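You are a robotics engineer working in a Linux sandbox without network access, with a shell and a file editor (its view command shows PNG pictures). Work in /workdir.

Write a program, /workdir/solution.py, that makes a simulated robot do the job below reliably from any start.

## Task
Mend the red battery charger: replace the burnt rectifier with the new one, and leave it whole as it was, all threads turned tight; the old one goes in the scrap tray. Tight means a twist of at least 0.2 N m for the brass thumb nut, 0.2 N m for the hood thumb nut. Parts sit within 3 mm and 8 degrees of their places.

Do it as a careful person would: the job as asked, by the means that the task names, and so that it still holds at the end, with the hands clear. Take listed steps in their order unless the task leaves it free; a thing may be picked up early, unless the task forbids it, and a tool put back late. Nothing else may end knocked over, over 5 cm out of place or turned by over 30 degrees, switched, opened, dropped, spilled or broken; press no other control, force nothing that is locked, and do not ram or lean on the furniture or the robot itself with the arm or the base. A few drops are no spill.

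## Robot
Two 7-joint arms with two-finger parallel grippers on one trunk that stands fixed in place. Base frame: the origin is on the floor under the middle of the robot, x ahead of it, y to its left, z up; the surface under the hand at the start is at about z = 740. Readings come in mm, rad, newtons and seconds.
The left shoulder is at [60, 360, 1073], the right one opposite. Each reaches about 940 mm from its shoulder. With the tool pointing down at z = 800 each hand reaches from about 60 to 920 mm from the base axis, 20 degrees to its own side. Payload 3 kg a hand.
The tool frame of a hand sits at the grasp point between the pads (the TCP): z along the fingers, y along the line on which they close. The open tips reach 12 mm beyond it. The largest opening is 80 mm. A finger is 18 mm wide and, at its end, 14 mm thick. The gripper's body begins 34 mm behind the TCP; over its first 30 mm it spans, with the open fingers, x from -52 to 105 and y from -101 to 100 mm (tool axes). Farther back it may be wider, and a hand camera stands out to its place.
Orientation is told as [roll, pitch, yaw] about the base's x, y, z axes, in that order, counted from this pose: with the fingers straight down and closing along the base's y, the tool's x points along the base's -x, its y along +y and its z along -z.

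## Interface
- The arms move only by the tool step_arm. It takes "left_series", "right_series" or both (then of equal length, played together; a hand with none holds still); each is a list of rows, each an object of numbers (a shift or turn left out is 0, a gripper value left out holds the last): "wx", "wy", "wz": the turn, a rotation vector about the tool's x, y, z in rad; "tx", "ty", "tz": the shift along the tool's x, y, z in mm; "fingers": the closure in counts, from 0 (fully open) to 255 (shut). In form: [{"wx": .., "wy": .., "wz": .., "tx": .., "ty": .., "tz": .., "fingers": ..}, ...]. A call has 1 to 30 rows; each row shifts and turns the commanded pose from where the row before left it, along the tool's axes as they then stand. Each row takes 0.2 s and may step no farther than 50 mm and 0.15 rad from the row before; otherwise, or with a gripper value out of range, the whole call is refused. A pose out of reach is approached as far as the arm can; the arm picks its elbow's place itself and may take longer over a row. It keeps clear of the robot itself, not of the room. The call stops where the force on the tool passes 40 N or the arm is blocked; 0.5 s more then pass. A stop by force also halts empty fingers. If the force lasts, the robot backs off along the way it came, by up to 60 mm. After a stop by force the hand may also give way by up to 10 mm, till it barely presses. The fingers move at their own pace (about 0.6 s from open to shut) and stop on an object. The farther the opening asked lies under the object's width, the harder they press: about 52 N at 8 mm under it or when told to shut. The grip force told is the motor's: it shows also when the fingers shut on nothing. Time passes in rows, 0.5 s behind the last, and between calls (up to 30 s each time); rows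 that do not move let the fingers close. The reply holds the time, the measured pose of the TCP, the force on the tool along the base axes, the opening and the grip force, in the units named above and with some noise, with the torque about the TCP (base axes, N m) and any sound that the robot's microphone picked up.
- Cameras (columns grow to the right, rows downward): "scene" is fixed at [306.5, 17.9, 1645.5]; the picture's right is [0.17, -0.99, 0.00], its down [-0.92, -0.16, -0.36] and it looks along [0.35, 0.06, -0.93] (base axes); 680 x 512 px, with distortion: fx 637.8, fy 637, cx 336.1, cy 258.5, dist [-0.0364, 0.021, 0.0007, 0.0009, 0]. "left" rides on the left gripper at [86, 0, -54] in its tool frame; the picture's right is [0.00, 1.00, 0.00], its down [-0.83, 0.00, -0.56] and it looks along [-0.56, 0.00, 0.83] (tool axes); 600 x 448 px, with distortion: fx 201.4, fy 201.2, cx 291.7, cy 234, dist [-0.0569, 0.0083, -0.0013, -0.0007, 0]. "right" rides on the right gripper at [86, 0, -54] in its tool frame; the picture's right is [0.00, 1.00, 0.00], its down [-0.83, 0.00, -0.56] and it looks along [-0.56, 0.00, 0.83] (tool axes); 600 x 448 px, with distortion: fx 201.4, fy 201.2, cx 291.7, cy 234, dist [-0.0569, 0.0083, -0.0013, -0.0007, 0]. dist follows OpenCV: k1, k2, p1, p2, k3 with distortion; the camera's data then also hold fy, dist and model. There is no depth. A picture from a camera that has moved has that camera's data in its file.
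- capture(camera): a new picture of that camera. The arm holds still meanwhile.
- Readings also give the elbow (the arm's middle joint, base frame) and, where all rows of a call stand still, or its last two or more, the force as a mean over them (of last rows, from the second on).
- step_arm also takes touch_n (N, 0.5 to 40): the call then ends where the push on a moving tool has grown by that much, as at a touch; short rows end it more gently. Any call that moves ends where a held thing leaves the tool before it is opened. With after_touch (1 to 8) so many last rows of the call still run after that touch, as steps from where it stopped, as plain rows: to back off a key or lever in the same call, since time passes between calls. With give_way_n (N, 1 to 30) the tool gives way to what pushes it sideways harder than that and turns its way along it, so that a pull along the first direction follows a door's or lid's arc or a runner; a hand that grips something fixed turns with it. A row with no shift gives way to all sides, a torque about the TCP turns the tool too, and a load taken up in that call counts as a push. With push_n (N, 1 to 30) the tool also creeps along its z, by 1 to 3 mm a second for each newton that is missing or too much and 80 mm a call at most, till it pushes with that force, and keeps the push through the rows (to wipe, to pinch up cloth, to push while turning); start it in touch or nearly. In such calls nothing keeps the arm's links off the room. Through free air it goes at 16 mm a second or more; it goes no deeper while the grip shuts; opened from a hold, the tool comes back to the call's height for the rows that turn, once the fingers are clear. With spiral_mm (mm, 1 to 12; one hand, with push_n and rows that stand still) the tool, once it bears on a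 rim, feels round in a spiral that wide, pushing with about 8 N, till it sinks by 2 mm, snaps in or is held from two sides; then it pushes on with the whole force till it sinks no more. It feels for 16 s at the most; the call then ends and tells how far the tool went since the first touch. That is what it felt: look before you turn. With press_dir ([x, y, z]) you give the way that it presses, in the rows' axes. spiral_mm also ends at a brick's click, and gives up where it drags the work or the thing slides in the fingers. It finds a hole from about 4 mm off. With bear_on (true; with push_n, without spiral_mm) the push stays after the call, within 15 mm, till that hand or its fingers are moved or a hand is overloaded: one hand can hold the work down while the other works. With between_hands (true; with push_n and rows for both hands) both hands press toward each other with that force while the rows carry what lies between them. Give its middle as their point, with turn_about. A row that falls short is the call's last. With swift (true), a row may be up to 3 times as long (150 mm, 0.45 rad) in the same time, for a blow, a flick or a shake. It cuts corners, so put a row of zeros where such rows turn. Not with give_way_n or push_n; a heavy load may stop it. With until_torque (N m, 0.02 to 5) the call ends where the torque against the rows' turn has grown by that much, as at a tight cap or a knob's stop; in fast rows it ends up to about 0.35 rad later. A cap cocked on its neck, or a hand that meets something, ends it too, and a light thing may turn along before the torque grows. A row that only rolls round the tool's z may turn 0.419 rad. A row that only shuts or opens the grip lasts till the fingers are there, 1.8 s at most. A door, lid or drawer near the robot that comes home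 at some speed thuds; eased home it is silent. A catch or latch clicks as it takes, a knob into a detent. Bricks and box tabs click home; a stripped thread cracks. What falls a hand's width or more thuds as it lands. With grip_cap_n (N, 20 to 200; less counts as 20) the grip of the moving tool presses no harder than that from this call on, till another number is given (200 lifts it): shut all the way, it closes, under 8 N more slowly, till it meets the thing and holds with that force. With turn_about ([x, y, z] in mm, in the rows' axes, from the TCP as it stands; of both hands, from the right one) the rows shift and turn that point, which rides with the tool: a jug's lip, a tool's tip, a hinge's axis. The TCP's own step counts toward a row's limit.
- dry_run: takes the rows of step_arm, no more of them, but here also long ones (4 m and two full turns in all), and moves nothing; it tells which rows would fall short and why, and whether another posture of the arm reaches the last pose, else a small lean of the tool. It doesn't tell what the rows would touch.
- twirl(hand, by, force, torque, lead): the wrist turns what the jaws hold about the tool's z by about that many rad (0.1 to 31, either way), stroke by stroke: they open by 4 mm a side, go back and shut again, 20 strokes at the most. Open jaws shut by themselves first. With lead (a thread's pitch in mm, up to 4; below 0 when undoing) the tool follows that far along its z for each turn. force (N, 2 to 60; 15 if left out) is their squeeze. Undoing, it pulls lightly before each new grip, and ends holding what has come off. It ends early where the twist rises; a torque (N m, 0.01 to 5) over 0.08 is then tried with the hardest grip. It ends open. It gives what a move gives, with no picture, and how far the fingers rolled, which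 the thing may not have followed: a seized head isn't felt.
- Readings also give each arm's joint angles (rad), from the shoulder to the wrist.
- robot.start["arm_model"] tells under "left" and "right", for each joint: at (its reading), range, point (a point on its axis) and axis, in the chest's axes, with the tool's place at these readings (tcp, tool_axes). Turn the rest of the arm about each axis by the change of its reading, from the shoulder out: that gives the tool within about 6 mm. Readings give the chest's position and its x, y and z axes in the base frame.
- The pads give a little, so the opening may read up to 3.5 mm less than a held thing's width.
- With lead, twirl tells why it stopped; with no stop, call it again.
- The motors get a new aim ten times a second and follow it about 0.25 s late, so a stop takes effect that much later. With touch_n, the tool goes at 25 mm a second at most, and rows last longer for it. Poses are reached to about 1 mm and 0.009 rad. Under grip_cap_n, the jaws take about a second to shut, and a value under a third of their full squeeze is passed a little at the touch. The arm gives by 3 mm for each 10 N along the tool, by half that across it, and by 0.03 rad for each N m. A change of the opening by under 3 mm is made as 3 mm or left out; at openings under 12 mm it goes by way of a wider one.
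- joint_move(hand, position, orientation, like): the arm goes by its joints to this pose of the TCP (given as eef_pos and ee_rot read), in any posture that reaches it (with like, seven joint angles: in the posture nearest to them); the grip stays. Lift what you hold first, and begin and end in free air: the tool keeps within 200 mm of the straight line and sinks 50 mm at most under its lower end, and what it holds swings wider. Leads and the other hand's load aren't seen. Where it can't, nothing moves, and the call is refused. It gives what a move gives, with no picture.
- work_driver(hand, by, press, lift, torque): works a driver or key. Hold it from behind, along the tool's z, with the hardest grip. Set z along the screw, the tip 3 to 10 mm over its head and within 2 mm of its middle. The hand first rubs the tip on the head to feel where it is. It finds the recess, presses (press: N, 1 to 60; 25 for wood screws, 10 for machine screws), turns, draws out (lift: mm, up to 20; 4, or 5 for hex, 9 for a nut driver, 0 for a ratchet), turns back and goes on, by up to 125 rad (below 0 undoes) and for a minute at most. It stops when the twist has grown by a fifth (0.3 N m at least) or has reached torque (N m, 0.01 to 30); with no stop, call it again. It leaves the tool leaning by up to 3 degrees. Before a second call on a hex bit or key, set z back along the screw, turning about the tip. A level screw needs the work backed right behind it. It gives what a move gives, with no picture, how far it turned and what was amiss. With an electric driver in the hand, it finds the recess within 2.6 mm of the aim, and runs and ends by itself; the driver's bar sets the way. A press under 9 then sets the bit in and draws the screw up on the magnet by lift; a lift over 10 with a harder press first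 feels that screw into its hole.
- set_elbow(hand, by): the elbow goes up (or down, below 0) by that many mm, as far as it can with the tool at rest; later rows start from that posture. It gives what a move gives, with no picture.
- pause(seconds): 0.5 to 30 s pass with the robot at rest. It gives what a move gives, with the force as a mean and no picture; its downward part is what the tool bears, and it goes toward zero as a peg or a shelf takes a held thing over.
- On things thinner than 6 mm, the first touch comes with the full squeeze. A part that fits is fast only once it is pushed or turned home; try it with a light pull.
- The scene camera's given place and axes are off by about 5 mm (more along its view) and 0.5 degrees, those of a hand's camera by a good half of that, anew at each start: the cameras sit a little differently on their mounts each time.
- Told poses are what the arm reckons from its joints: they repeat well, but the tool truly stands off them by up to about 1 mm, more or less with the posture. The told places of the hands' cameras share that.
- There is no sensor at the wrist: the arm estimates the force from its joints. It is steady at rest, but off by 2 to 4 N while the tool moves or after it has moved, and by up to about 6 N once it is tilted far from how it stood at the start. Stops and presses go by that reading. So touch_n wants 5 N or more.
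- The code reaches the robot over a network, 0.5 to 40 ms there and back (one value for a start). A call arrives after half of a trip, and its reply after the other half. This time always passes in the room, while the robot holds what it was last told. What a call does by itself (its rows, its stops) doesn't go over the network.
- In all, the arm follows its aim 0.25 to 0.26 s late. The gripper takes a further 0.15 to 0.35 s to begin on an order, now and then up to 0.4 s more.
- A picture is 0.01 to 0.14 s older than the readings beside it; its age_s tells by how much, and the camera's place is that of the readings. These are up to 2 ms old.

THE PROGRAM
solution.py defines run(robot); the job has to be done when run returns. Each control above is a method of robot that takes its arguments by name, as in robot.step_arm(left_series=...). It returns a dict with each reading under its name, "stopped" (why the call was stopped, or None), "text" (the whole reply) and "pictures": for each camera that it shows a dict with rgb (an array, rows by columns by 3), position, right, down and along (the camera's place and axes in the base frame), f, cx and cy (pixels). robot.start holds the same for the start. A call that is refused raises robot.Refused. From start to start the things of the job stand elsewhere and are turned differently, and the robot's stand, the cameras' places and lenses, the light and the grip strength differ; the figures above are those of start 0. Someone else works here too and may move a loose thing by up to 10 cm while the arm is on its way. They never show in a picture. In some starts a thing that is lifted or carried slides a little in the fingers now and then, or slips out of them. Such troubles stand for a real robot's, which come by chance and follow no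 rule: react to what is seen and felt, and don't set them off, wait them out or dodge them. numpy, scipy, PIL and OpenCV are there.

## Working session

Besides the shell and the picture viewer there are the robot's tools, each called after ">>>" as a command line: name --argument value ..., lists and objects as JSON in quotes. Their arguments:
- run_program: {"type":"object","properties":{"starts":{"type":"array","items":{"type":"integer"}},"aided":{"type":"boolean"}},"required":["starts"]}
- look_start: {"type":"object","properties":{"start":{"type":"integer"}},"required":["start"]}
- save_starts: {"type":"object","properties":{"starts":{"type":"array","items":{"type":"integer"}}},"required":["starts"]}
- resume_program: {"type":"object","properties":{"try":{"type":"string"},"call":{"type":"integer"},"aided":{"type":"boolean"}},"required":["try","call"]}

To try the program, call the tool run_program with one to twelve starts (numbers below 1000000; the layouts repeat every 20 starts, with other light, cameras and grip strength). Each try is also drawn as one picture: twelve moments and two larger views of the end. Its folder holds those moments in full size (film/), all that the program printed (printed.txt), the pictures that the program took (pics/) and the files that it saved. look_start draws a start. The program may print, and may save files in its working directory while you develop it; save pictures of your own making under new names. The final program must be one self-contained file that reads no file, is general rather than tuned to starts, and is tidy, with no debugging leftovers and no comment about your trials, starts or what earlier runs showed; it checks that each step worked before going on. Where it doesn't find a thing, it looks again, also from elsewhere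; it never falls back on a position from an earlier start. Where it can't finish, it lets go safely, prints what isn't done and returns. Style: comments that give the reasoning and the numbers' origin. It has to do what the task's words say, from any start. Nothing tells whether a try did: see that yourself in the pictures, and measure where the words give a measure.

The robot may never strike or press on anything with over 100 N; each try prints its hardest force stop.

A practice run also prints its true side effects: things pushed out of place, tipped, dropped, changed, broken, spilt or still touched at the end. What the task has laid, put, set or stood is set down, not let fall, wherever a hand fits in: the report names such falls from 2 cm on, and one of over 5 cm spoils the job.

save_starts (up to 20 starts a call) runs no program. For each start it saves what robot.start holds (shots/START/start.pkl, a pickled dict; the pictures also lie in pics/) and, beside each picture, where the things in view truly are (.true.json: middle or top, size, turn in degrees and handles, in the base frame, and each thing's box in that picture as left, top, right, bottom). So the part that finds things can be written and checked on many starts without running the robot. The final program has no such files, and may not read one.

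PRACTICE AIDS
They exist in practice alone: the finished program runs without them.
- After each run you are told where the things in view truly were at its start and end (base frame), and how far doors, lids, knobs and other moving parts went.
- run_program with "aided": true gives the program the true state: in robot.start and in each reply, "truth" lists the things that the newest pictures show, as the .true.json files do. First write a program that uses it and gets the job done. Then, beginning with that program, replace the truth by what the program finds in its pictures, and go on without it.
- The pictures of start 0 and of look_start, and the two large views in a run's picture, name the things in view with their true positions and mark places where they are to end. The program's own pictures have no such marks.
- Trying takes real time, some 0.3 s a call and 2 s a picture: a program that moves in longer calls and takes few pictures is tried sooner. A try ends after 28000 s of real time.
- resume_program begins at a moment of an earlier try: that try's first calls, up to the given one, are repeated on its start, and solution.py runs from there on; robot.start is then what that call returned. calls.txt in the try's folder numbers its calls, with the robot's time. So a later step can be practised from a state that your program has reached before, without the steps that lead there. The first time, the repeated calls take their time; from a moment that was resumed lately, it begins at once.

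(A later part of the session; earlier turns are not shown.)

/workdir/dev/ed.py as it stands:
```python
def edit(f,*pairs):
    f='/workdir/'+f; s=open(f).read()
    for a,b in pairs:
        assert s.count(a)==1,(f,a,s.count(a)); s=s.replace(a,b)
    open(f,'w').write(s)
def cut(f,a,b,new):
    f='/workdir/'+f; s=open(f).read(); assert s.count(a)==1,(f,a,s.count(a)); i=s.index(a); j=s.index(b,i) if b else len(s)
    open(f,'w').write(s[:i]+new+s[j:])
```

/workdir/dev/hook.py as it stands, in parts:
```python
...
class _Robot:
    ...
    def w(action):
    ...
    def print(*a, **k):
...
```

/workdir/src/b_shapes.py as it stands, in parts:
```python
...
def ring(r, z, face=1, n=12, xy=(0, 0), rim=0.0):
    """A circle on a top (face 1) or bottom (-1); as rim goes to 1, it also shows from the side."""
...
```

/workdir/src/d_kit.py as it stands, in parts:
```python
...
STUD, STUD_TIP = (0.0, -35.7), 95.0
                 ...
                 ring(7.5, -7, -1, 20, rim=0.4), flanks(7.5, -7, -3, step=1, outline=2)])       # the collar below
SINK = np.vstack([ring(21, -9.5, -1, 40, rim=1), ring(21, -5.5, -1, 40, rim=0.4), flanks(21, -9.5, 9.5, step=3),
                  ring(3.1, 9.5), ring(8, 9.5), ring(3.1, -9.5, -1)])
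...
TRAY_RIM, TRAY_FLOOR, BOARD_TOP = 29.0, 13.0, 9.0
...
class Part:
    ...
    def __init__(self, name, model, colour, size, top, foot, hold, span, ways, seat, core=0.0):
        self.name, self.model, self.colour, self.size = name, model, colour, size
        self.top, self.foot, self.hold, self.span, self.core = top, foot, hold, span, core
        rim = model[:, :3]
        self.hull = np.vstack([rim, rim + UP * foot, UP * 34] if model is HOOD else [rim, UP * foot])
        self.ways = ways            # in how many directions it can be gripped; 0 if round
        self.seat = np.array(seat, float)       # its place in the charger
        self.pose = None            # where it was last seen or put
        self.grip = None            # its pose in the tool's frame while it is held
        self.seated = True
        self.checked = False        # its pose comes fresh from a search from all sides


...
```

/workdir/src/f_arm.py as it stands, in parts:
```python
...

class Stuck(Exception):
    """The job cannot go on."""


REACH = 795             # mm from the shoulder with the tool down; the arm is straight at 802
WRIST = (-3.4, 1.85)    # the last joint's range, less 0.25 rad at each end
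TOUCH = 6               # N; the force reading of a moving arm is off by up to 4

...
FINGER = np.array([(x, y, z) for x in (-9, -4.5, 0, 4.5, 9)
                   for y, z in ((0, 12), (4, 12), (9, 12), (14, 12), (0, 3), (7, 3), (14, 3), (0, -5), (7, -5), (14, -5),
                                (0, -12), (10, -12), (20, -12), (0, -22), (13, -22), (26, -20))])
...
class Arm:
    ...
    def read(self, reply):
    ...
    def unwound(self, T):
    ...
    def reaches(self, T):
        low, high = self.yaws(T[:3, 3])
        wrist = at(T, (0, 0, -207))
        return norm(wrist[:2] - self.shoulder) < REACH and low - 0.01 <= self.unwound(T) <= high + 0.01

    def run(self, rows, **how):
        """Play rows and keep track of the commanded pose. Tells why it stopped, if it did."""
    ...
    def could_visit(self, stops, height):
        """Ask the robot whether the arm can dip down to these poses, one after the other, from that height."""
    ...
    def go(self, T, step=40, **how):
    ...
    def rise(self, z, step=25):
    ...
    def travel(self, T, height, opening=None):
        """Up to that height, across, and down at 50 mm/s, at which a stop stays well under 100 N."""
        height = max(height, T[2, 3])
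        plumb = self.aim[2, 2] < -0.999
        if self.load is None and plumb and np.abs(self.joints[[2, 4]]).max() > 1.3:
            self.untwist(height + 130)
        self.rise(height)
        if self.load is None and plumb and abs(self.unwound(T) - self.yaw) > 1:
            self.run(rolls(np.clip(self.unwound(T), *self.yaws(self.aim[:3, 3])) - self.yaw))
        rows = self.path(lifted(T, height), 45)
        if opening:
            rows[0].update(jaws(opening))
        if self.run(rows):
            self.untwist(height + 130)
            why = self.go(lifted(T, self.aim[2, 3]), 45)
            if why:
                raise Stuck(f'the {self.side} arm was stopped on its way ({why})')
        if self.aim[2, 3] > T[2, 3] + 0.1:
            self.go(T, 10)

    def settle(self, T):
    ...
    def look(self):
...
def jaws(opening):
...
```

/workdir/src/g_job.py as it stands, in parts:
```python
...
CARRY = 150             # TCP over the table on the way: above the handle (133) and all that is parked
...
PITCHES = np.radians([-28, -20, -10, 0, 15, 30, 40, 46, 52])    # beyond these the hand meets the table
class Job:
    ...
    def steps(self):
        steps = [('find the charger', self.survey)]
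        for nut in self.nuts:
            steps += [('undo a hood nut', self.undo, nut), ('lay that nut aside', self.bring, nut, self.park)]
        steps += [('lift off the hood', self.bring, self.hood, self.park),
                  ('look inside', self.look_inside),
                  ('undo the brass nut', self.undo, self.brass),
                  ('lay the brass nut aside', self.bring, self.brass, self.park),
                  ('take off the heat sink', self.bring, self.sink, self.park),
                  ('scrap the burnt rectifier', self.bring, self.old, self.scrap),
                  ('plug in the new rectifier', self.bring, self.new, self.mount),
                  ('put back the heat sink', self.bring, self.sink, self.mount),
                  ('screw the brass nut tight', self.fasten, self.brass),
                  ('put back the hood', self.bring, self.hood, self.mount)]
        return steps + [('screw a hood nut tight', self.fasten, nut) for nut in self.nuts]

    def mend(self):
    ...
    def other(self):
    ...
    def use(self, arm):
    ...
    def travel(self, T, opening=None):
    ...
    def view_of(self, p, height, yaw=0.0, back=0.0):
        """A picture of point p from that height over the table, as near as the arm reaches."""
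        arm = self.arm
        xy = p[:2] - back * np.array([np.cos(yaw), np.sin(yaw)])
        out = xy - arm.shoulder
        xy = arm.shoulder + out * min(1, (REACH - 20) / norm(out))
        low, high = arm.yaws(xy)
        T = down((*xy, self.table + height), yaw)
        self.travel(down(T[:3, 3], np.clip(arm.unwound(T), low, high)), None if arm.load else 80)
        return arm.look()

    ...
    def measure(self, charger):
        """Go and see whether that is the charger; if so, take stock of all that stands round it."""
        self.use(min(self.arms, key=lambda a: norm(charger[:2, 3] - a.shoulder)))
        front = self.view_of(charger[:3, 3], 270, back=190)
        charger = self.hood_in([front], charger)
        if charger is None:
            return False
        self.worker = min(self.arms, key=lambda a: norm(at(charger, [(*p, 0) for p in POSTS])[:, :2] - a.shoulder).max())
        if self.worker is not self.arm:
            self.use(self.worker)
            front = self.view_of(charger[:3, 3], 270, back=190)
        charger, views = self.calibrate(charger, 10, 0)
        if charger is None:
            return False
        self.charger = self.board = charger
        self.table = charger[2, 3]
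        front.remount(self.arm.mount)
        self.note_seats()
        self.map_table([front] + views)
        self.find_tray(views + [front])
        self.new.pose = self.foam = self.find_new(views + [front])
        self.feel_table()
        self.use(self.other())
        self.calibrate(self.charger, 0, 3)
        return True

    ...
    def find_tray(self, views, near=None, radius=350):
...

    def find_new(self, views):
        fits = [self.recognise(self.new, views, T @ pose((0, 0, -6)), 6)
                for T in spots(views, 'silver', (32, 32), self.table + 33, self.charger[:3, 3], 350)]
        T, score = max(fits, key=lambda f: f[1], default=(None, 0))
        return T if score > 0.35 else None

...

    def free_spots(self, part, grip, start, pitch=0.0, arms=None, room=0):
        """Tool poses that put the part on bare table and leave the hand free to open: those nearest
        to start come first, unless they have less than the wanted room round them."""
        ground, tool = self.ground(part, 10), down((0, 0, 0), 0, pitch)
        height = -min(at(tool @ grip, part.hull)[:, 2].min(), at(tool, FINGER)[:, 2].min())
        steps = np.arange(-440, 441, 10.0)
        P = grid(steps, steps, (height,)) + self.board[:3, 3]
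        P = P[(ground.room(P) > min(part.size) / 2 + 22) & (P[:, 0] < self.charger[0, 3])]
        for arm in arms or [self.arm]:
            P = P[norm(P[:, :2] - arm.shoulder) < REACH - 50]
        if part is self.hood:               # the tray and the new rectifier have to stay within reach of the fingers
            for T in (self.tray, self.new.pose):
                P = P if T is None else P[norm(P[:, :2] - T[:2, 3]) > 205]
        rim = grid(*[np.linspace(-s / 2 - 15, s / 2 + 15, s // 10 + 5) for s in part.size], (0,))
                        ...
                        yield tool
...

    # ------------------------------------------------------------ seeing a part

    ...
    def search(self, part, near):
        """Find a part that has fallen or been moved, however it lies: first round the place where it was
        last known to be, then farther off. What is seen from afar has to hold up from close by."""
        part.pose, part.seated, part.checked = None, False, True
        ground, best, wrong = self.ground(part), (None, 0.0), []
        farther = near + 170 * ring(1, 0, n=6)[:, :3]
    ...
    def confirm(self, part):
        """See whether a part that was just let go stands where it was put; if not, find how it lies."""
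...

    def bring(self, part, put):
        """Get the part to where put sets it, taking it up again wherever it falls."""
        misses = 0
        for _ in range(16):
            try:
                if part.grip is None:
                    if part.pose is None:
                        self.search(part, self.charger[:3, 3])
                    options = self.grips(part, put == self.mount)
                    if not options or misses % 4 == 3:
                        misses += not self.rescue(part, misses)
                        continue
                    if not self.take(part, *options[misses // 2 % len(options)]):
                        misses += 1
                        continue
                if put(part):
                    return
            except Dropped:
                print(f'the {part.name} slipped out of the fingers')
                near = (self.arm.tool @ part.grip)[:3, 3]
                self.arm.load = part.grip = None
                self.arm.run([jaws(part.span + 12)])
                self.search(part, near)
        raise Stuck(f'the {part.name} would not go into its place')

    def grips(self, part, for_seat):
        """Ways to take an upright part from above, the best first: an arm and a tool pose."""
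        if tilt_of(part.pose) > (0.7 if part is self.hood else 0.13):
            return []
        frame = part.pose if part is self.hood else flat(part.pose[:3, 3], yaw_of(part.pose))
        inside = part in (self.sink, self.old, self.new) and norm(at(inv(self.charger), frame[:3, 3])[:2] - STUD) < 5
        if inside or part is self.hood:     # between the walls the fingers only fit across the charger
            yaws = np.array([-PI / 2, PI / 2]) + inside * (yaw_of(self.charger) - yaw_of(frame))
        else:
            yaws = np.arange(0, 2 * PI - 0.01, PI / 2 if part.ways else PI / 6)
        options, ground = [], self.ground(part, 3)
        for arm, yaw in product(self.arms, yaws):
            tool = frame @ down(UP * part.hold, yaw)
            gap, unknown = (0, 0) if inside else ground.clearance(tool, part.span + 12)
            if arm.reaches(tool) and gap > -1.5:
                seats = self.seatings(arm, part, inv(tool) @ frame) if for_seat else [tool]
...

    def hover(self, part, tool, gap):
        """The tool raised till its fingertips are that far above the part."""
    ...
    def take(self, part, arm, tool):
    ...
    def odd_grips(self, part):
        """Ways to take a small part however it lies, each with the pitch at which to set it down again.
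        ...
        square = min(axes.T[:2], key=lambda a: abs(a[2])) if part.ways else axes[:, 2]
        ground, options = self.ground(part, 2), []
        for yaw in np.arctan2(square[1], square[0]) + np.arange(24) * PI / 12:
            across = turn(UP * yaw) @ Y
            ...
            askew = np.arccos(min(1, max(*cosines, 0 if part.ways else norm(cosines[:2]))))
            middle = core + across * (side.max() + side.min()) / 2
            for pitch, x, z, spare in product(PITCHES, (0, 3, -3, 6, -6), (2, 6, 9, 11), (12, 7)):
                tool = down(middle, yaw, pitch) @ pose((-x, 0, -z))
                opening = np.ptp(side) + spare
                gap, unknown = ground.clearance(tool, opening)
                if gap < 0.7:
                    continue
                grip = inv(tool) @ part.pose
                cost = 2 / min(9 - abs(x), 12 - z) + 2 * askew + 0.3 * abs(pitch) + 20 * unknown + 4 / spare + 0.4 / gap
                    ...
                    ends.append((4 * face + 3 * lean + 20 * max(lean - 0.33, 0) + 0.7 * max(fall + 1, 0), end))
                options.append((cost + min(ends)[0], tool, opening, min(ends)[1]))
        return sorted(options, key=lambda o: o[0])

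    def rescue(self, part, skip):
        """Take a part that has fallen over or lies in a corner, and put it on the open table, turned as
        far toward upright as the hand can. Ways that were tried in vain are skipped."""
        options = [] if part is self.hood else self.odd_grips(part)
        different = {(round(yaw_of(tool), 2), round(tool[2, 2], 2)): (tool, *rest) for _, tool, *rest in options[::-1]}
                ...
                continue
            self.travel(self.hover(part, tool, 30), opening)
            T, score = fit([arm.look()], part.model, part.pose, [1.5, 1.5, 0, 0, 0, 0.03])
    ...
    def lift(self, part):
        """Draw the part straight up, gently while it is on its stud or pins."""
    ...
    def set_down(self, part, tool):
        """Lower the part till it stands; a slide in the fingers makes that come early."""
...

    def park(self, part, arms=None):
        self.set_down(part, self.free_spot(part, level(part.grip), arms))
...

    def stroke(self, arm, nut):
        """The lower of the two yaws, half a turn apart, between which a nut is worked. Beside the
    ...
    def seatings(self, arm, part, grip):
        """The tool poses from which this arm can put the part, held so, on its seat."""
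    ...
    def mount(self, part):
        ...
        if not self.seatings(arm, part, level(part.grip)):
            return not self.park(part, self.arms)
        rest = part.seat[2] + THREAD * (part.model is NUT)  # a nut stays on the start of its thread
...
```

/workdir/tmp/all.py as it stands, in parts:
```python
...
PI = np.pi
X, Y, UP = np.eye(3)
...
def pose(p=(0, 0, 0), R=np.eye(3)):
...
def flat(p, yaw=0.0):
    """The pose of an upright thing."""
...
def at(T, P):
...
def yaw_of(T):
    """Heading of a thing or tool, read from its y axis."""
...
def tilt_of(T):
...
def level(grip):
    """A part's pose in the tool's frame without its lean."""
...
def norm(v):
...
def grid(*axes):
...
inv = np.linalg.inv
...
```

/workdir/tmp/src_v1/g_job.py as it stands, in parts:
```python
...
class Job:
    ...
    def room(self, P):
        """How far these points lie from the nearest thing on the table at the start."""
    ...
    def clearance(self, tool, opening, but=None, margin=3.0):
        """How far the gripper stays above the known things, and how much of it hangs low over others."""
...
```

```bash
cd /workdir && python - <<'E'
exec(open('/workdir/dev/ed.py').read())
edit('src/d_kit.py',("ring(21, -5.5, -1, 40, rim=0.4), ",""))
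edit('src/f_arm.py',
("""REACH = 795             # mm from the shoulder with the tool down; the arm is straight at 802
""","""NEAR, REACH = 270, 795  # mm from shoulder to wrist: the elbow is folded up at 250 and straight at 802
"""),
("return norm(wrist[:2] - self.shoulder) < REACH and","return NEAR < norm(wrist[:2] - self.shoulder) < REACH and"),
('''class Stuck(Exception):
    """The job cannot go on."""
''','''class Stuck(Exception):
    """The job cannot go on."""


class Blocked(Stuck):
    """The hand has met something where nothing was known to be."""
'''),
("""        if self.aim[2, 3] > T[2, 3] + 0.1:
            self.go(T, 10)
""","""        if self.aim[2, 3] > T[2, 3] + 0.1 and 'force' in (self.go(T, 10) or ''):
            self.rise(height)
            raise Blocked(f'something is in the way of the {self.side} hand')
"""))
edit('src/g_job.py',
("""        return steps + [('screw a hood nut tight', self.fasten, nut) for nut in self.nuts]
""","""        steps += [('screw a hood nut tight', self.fasten, nut) for nut in self.nuts]
        return steps + [('see that the burnt rectifier is still in the tray', self.check_tray)]
"""),
("xy = arm.shoulder + out * min(1, (REACH - 20) / norm(out))","xy = arm.shoulder + out * np.clip(norm(out), NEAR + 30, REACH - 20) / norm(out)"),
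("""    def find_new(self, views):""","""    def seek_tray(self):
        \"\"\"Look for the tray where it was, then all round the charger.\"\"\"
        places = [] if self.tray is None else [self.tray[:3, 3]]
        for p in places + list(self.charger[:3, 3] + 220 * ring(1, 0, n=6)[:, :3]):
            if self.find_tray([self.view_of(p, 230)], p, 200):
                return
        raise Stuck('the scrap tray was not found')

    def find_new(self, views):"""),
)
cut('src/g_job.py','    def free_spots(','    # ------------------------------------------------------------ seeing a part','''    def free_spots(self, part, grip, start, arms, pitch=0.0, room=0):
        """Tool poses of the first of these arms that put the part on bare table, within reach of them all,
        and leave the hand free to open. Those nearest to start come first, unless they have less than
        the wanted room round them or cramp the arm."""
        ground, tool = self.ground(part, 10), down((0, 0, 0), 0, pitch)
        height = -min(at(tool @ grip, part.hull)[:, 2].min(), at(tool, FINGER)[:, 2].min())
        steps = np.arange(-440, 441, 10.0)
        P = grid(steps, steps, (height,)) + self.board[:3, 3]
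        P = P[(ground.room(P) > min(part.size) / 2 + 22) & (P[:, 0] < self.charger[0, 3])]
        for arm in arms:
            P = P[norm(P[:, :2] - arm.shoulder) < REACH - 50]
        if part is self.hood:               # the tray and the new rectifier have to stay within reach of the fingers
            for T in (self.tray, self.new.pose):
                P = P if T is None else P[norm(P[:, :2] - T[:2, 3]) > 205]
        rim = grid(*[np.linspace(-s / 2 - 15, s / 2 + 15, s // 10 + 5) for s in part.size], (0,))
        cramped = np.maximum(NEAR + 2 * room - norm(P[:, :2] - arms[0].shoulder), 0) + np.maximum(room - ground.room(P), 0)
        for p in P[np.argsort(norm(P[:, :2] - start[:2, 3]) + 4 * cramped)]:
            for quarters in (0,) if part is self.hood else (0, 1, -1, 2):
                tool = down(p, yaw_of(start) + quarters * PI / 2, pitch)
                if arms[0].reaches(tool) and ground.room(at(tool @ grip, rim)).min() > 0:
                    gap, unknown = ground.clearance(tool, part.span + 20)
                    if gap > -1 and unknown < 0.02:
                        yield tool

    def free_spot(self, part, grip, for_both=False):
        for tool in self.free_spots(part, grip, self.arm.aim, [self.arm] + [self.other()] * for_both):
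            return tool
        raise Stuck(f'there is no room on the table for the {part.name}')

''')
cut('src/g_job.py','    def bring(','    def hover(','''    def bring(self, part, put):
        """Get the part to where put sets it, taking it up again wherever it falls."""
        misses = 0
        for _ in range(20):
            try:
                if part.grip is None:
                    if part.pose is None:
                        self.search(part, part.last)
                    options = self.grips(part, put)
                    if not options and part is self.old and self.in_tray(part):
                        return
                    if not options or misses % 4 == 3:
                        misses += not self.rescue(part, misses)
                        continue
                    if not self.take(part, *options[misses // 2 % len(options)]):
                        misses += 1
                        continue
                if put(part):
                    return
            except Dropped:
                print(f'the {part.name} slipped out of the fingers')
                part.last = (self.arm.tool @ part.grip)[:3, 3]
                self.arm.load = part.grip = part.pose = None
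                self.arm.run([jaws(part.span + 12)])
            except Blocked:
                if self.hood.seated or self.hood.pose is None:
                    raise
                self.search(self.hood, self.hood.pose[:3, 3])       # the only loose thing that is that high
        raise Stuck(f'the {part.name} would not go into its place')

    def grips(self, part, put):
        """Ways to take an upright part from above, the best first: an arm and a tool pose."""
        if tilt_of(part.pose) > (0.7 if part is self.hood else 0.13):
            return []
        frame = part.pose if part is self.hood else flat(part.pose[:3, 3], yaw_of(part.pose))
        inside = part in (self.sink, self.old, self.new) and norm(at(inv(self.charger), frame[:3, 3])[:2] - STUD) < 5
        if inside or part is self.hood:     # between the walls the fingers only fit across the charger
            yaws = np.array([-PI / 2, PI / 2]) + inside * (yaw_of(self.charger) - yaw_of(frame))
        else:
            yaws = np.arange(0, 2 * PI - 0.01, PI / 2 if part.ways else PI / 6)
        options, ground = [], self.ground(part, 3)
        for arm, yaw in product(self.arms, yaws):
            tool = frame @ down(UP * part.hold, yaw)
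            gap, unknown = (0, 0) if inside else ground.clearance(tool, part.span + 12)
            if arm.reaches(tool) and gap > -1.5:
                goals = [tool]
                if put == self.mount:
                    goals = self.seatings(arm, part, inv(tool) @ frame)
                elif put == self.scrap:
                    goals = self.over_tray(arm, part)
                swing = min([abs(arm.unwound(T) - arm.unwound(tool)) for T in goals], default=20)
                cost = swing + 20 * unknown + 4 * (arm is not self.worker)
                options.append((cost + 0.2 * abs(arm.unwound(tool) - np.mean(arm.yaws(tool[:3, 3]))), arm, tool))
        return [o[1:] for o in sorted(options, key=lambda o: o[0])]

''')
edit('src/g_job.py',
("""            middle = core + across * (side.max() + side.min()) / 2
            for pitch, x, z, spare in product(PITCHES, (0, 3, -3, 6, -6), (2, 6, 9, 11), (12, 7)):
                tool = down(middle, yaw, pitch) @ pose((-x, 0, -z))
                opening = np.ptp(side) + spare
                gap, unknown = ground.clearance(tool, opening)
                if gap < 0.7:
                    continue
""","""            middle = core + across * (side.max() + side.min()) / 2
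            for pitch, x, z, spare in product(PITCHES, (0, 3, -3, 6, -6), (2, 6, 9, 11), (12, 7)):
                tool = down(middle, yaw, pitch) @ pose((-x, 0, -z))
                opening = np.ptp(side) + spare
                gap, unknown = ground.clearance(tool, opening)
                if gap < 0.7:
                    continue
"""),
("        ground, options = self.ground(part, 2), []\n        for yaw in np.arctan2","        ground, options = self.ground(part, 2), {}\n        for yaw in np.arctan2"),
("""                options.append((cost + min(ends)[0], tool, opening, min(ends)[1]))
        return sorted(options, key=lambda o: o[0])
""","""                options.setdefault((yaw, pitch), []).append((cost + min(ends)[0], tool, opening, min(ends)[1]))
        return [min(alike, key=lambda o: o[0]) for alike in options.values()]
"""))
cut('src/g_job.py','        options = [] if part is self.hood else self.odd_grips(part)','            self.travel(self.hover(part, tool, 30), opening)','''        ways = [(cost + 0.5 * (arm is not self.arm), arm, tool, opening, end)
                for cost, tool, opening, end in ([] if part is self.hood else self.odd_grips(part))
                for arm in self.arms if arm.reaches(tool)]
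        ways.sort(key=lambda w: w[0])
        for _, arm, tool, opening, end in ways[skip:] + ways[:skip]:
            grip = inv(tool) @ part.pose
            spots = islice(self.free_spots(part, grip, tool, [arm], end, room=100), 0, 12, 3)
            spot = next((T for T in spots if arm.could_visit([tool, T], self.table + CARRY)), None)
            if spot is None:
                continue
            self.use(arm)
''')
cut('src/g_job.py','    def park(','    def stroke(','''    def park(self, part, for_both=False):
        self.set_down(part, self.free_spot(part, level(part.grip), for_both))
        self.confirm(part)
        return True

    def over_tray(self, arm, part):
        """The tool poses that stand the part in the middle of the tray, the best first."""
        if self.tray is None:
            return []
        p = self.tray[:3, 3] + UP * (TRAY_FLOOR - TRAY_RIM - part.foot + part.hold)
        ground, options = self.ground(part, 1), []
        for T in (down(p, yaw) for yaw in arm.yaw + np.arange(0, 2 * PI, PI / 12)):
            gap, unknown = ground.clearance(T, part.span + 12)
            if arm.reaches(T) and gap > 0:
                options.append((abs(arm.unwound(T) - arm.yaw) + 20 * unknown, T))
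        return [T for _, T in sorted(options, key=lambda o: o[0])]

    def scrap(self, part):
        self.lift(part)
        if self.tray is None:
            self.seek_tray()
        for _ in range(4):
            tools = self.over_tray(self.arm, part)
            if not tools:
                return not self.park(part, for_both=True)
            p = tools[0][:3, 3]
            self.travel(pose(UP * 75) @ tools[0])
            if not self.find_tray([self.arm.look()], p, 110):
                self.seek_tray()
            if norm(self.tray[:2, 3] - p[:2]) < 4:
                self.set_down(part, tools[0])
                self.confirm(part)
                return self.in_tray(part)
        return False

    def in_tray(self, part):
        return self.tray is not None and np.all(np.abs(at(inv(self.tray), part.pose[:3, 3]) + 8 * UP) < (34, 44, 14))

    def check_tray(self):
        self.seek_tray()
        self.travel(self.hover(self.old, down(self.old.pose[:3, 3], self.arm.yaw), 110))
        self.confirm(self.old)
        if not self.in_tray(self.old):
            self.bring(self.old, self.scrap)

''')
s=open('/workdir/src/g_job.py').read()
s=s.replace("self.park(part, self.arms)","self.park(part, for_both=True)")
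s=s.replace("""        self.new.pose = self.foam = self.find_new(views + [front])
""","""        self.new.pose = self.foam = self.find_new(views + [front])
        self.new.last = charger[:3, 3]
""")
s=s.replace("part.pose, part.seated, part.checked = None, False, True\n","part.pose, part.last, part.seated, part.checked = None, near, False, True\n")
open('/workdir/src/g_job.py','w').write(s)
edit('src/d_kit.py',("""        self.grip = None ""","""        self.last = None            # where to begin the search while it is lost
        self.grip = None """))
E
grep -n "stopped\b" runs/020_start2*/log.txt | head -3; grep -h "STOP" runs/020_start*/log.txt | sed 's/.*STOP //' | cut -c1-70 | sed 's/[0-9.]\+/N/g' | sort | uniq -c
```

```text
runs/020_start22/log.txt:28:[  20   27.2]    . l 10 {'touch_n': 6} [513.7, 119.6, 752.4] [0.0, 0.002, -0.426] F [0.4, 1.1, 1.0] Tz 0.09 w 30.3 j7 0.433 STOP stopped in row 9 (left hand): the force on the tool changed by as much as was asked; the commanded pose now li 
runs/020_start22/log.txt:119:[  88  160.2]    . l 8 {'touch_n': 6} [512.6, 190.5, 754.6] [0.0, -0.002, -0.601] F [-0.2, 0.2, 1.1] Tz 0.16 w 23.4 j7 -0.887 STOP stopped in row 8 (left hand): the force on the tool changed by as much as was asked; the commanded pose now li 
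runs/020_start22/log.txt:187:[ 137  273.1]    . l 8 {'touch_n': 6} [512.3, 10.5, 753.3] [0.0, 0.0, 0.952] F [0.2, 0.9, 1.7] Tz -0.02 w 23.4 j7 0.857 STOP stopped in row 8 (left hand): the force on the tool changed by as much as was asked; the commanded pose now li 
      2 stopped in row N (left hand): it sank and bears again, or is held from
      3 stopped in row N (left hand): the force on the tool changed by as muc
     55 stopped in row N (left hand): the force on the tool changed by as much
      1 stopped in row N (left hand): the held thing left the tool; the comman
      3 stopped in row N (left hand): the torque grew by the amount asked; th
      9 stopped in row N (left hand): the torque grew by the amount asked; the
      3 stopped in row N (right hand): it sank and bears again, or is held fro
      9 stopped in row N (right hand): the force on the tool changed by as mu
     45 stopped in row N (right hand): the force on the tool changed by as muc
      1 stopped in row N (right hand): the force on the tool passed its limit 
      4 stopped in row N (right hand): the held thing left the tool; the comma
      4 stopped in row N (right hand): the torque grew by the amount asked; t
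     12 stopped in row N (right hand): the torque grew by the amount asked; th
```

```bash
cd /workdir && python build.py --dev && python -m pyflakes solution.py 2>/dev/null | head
```

```text
(no output)
```

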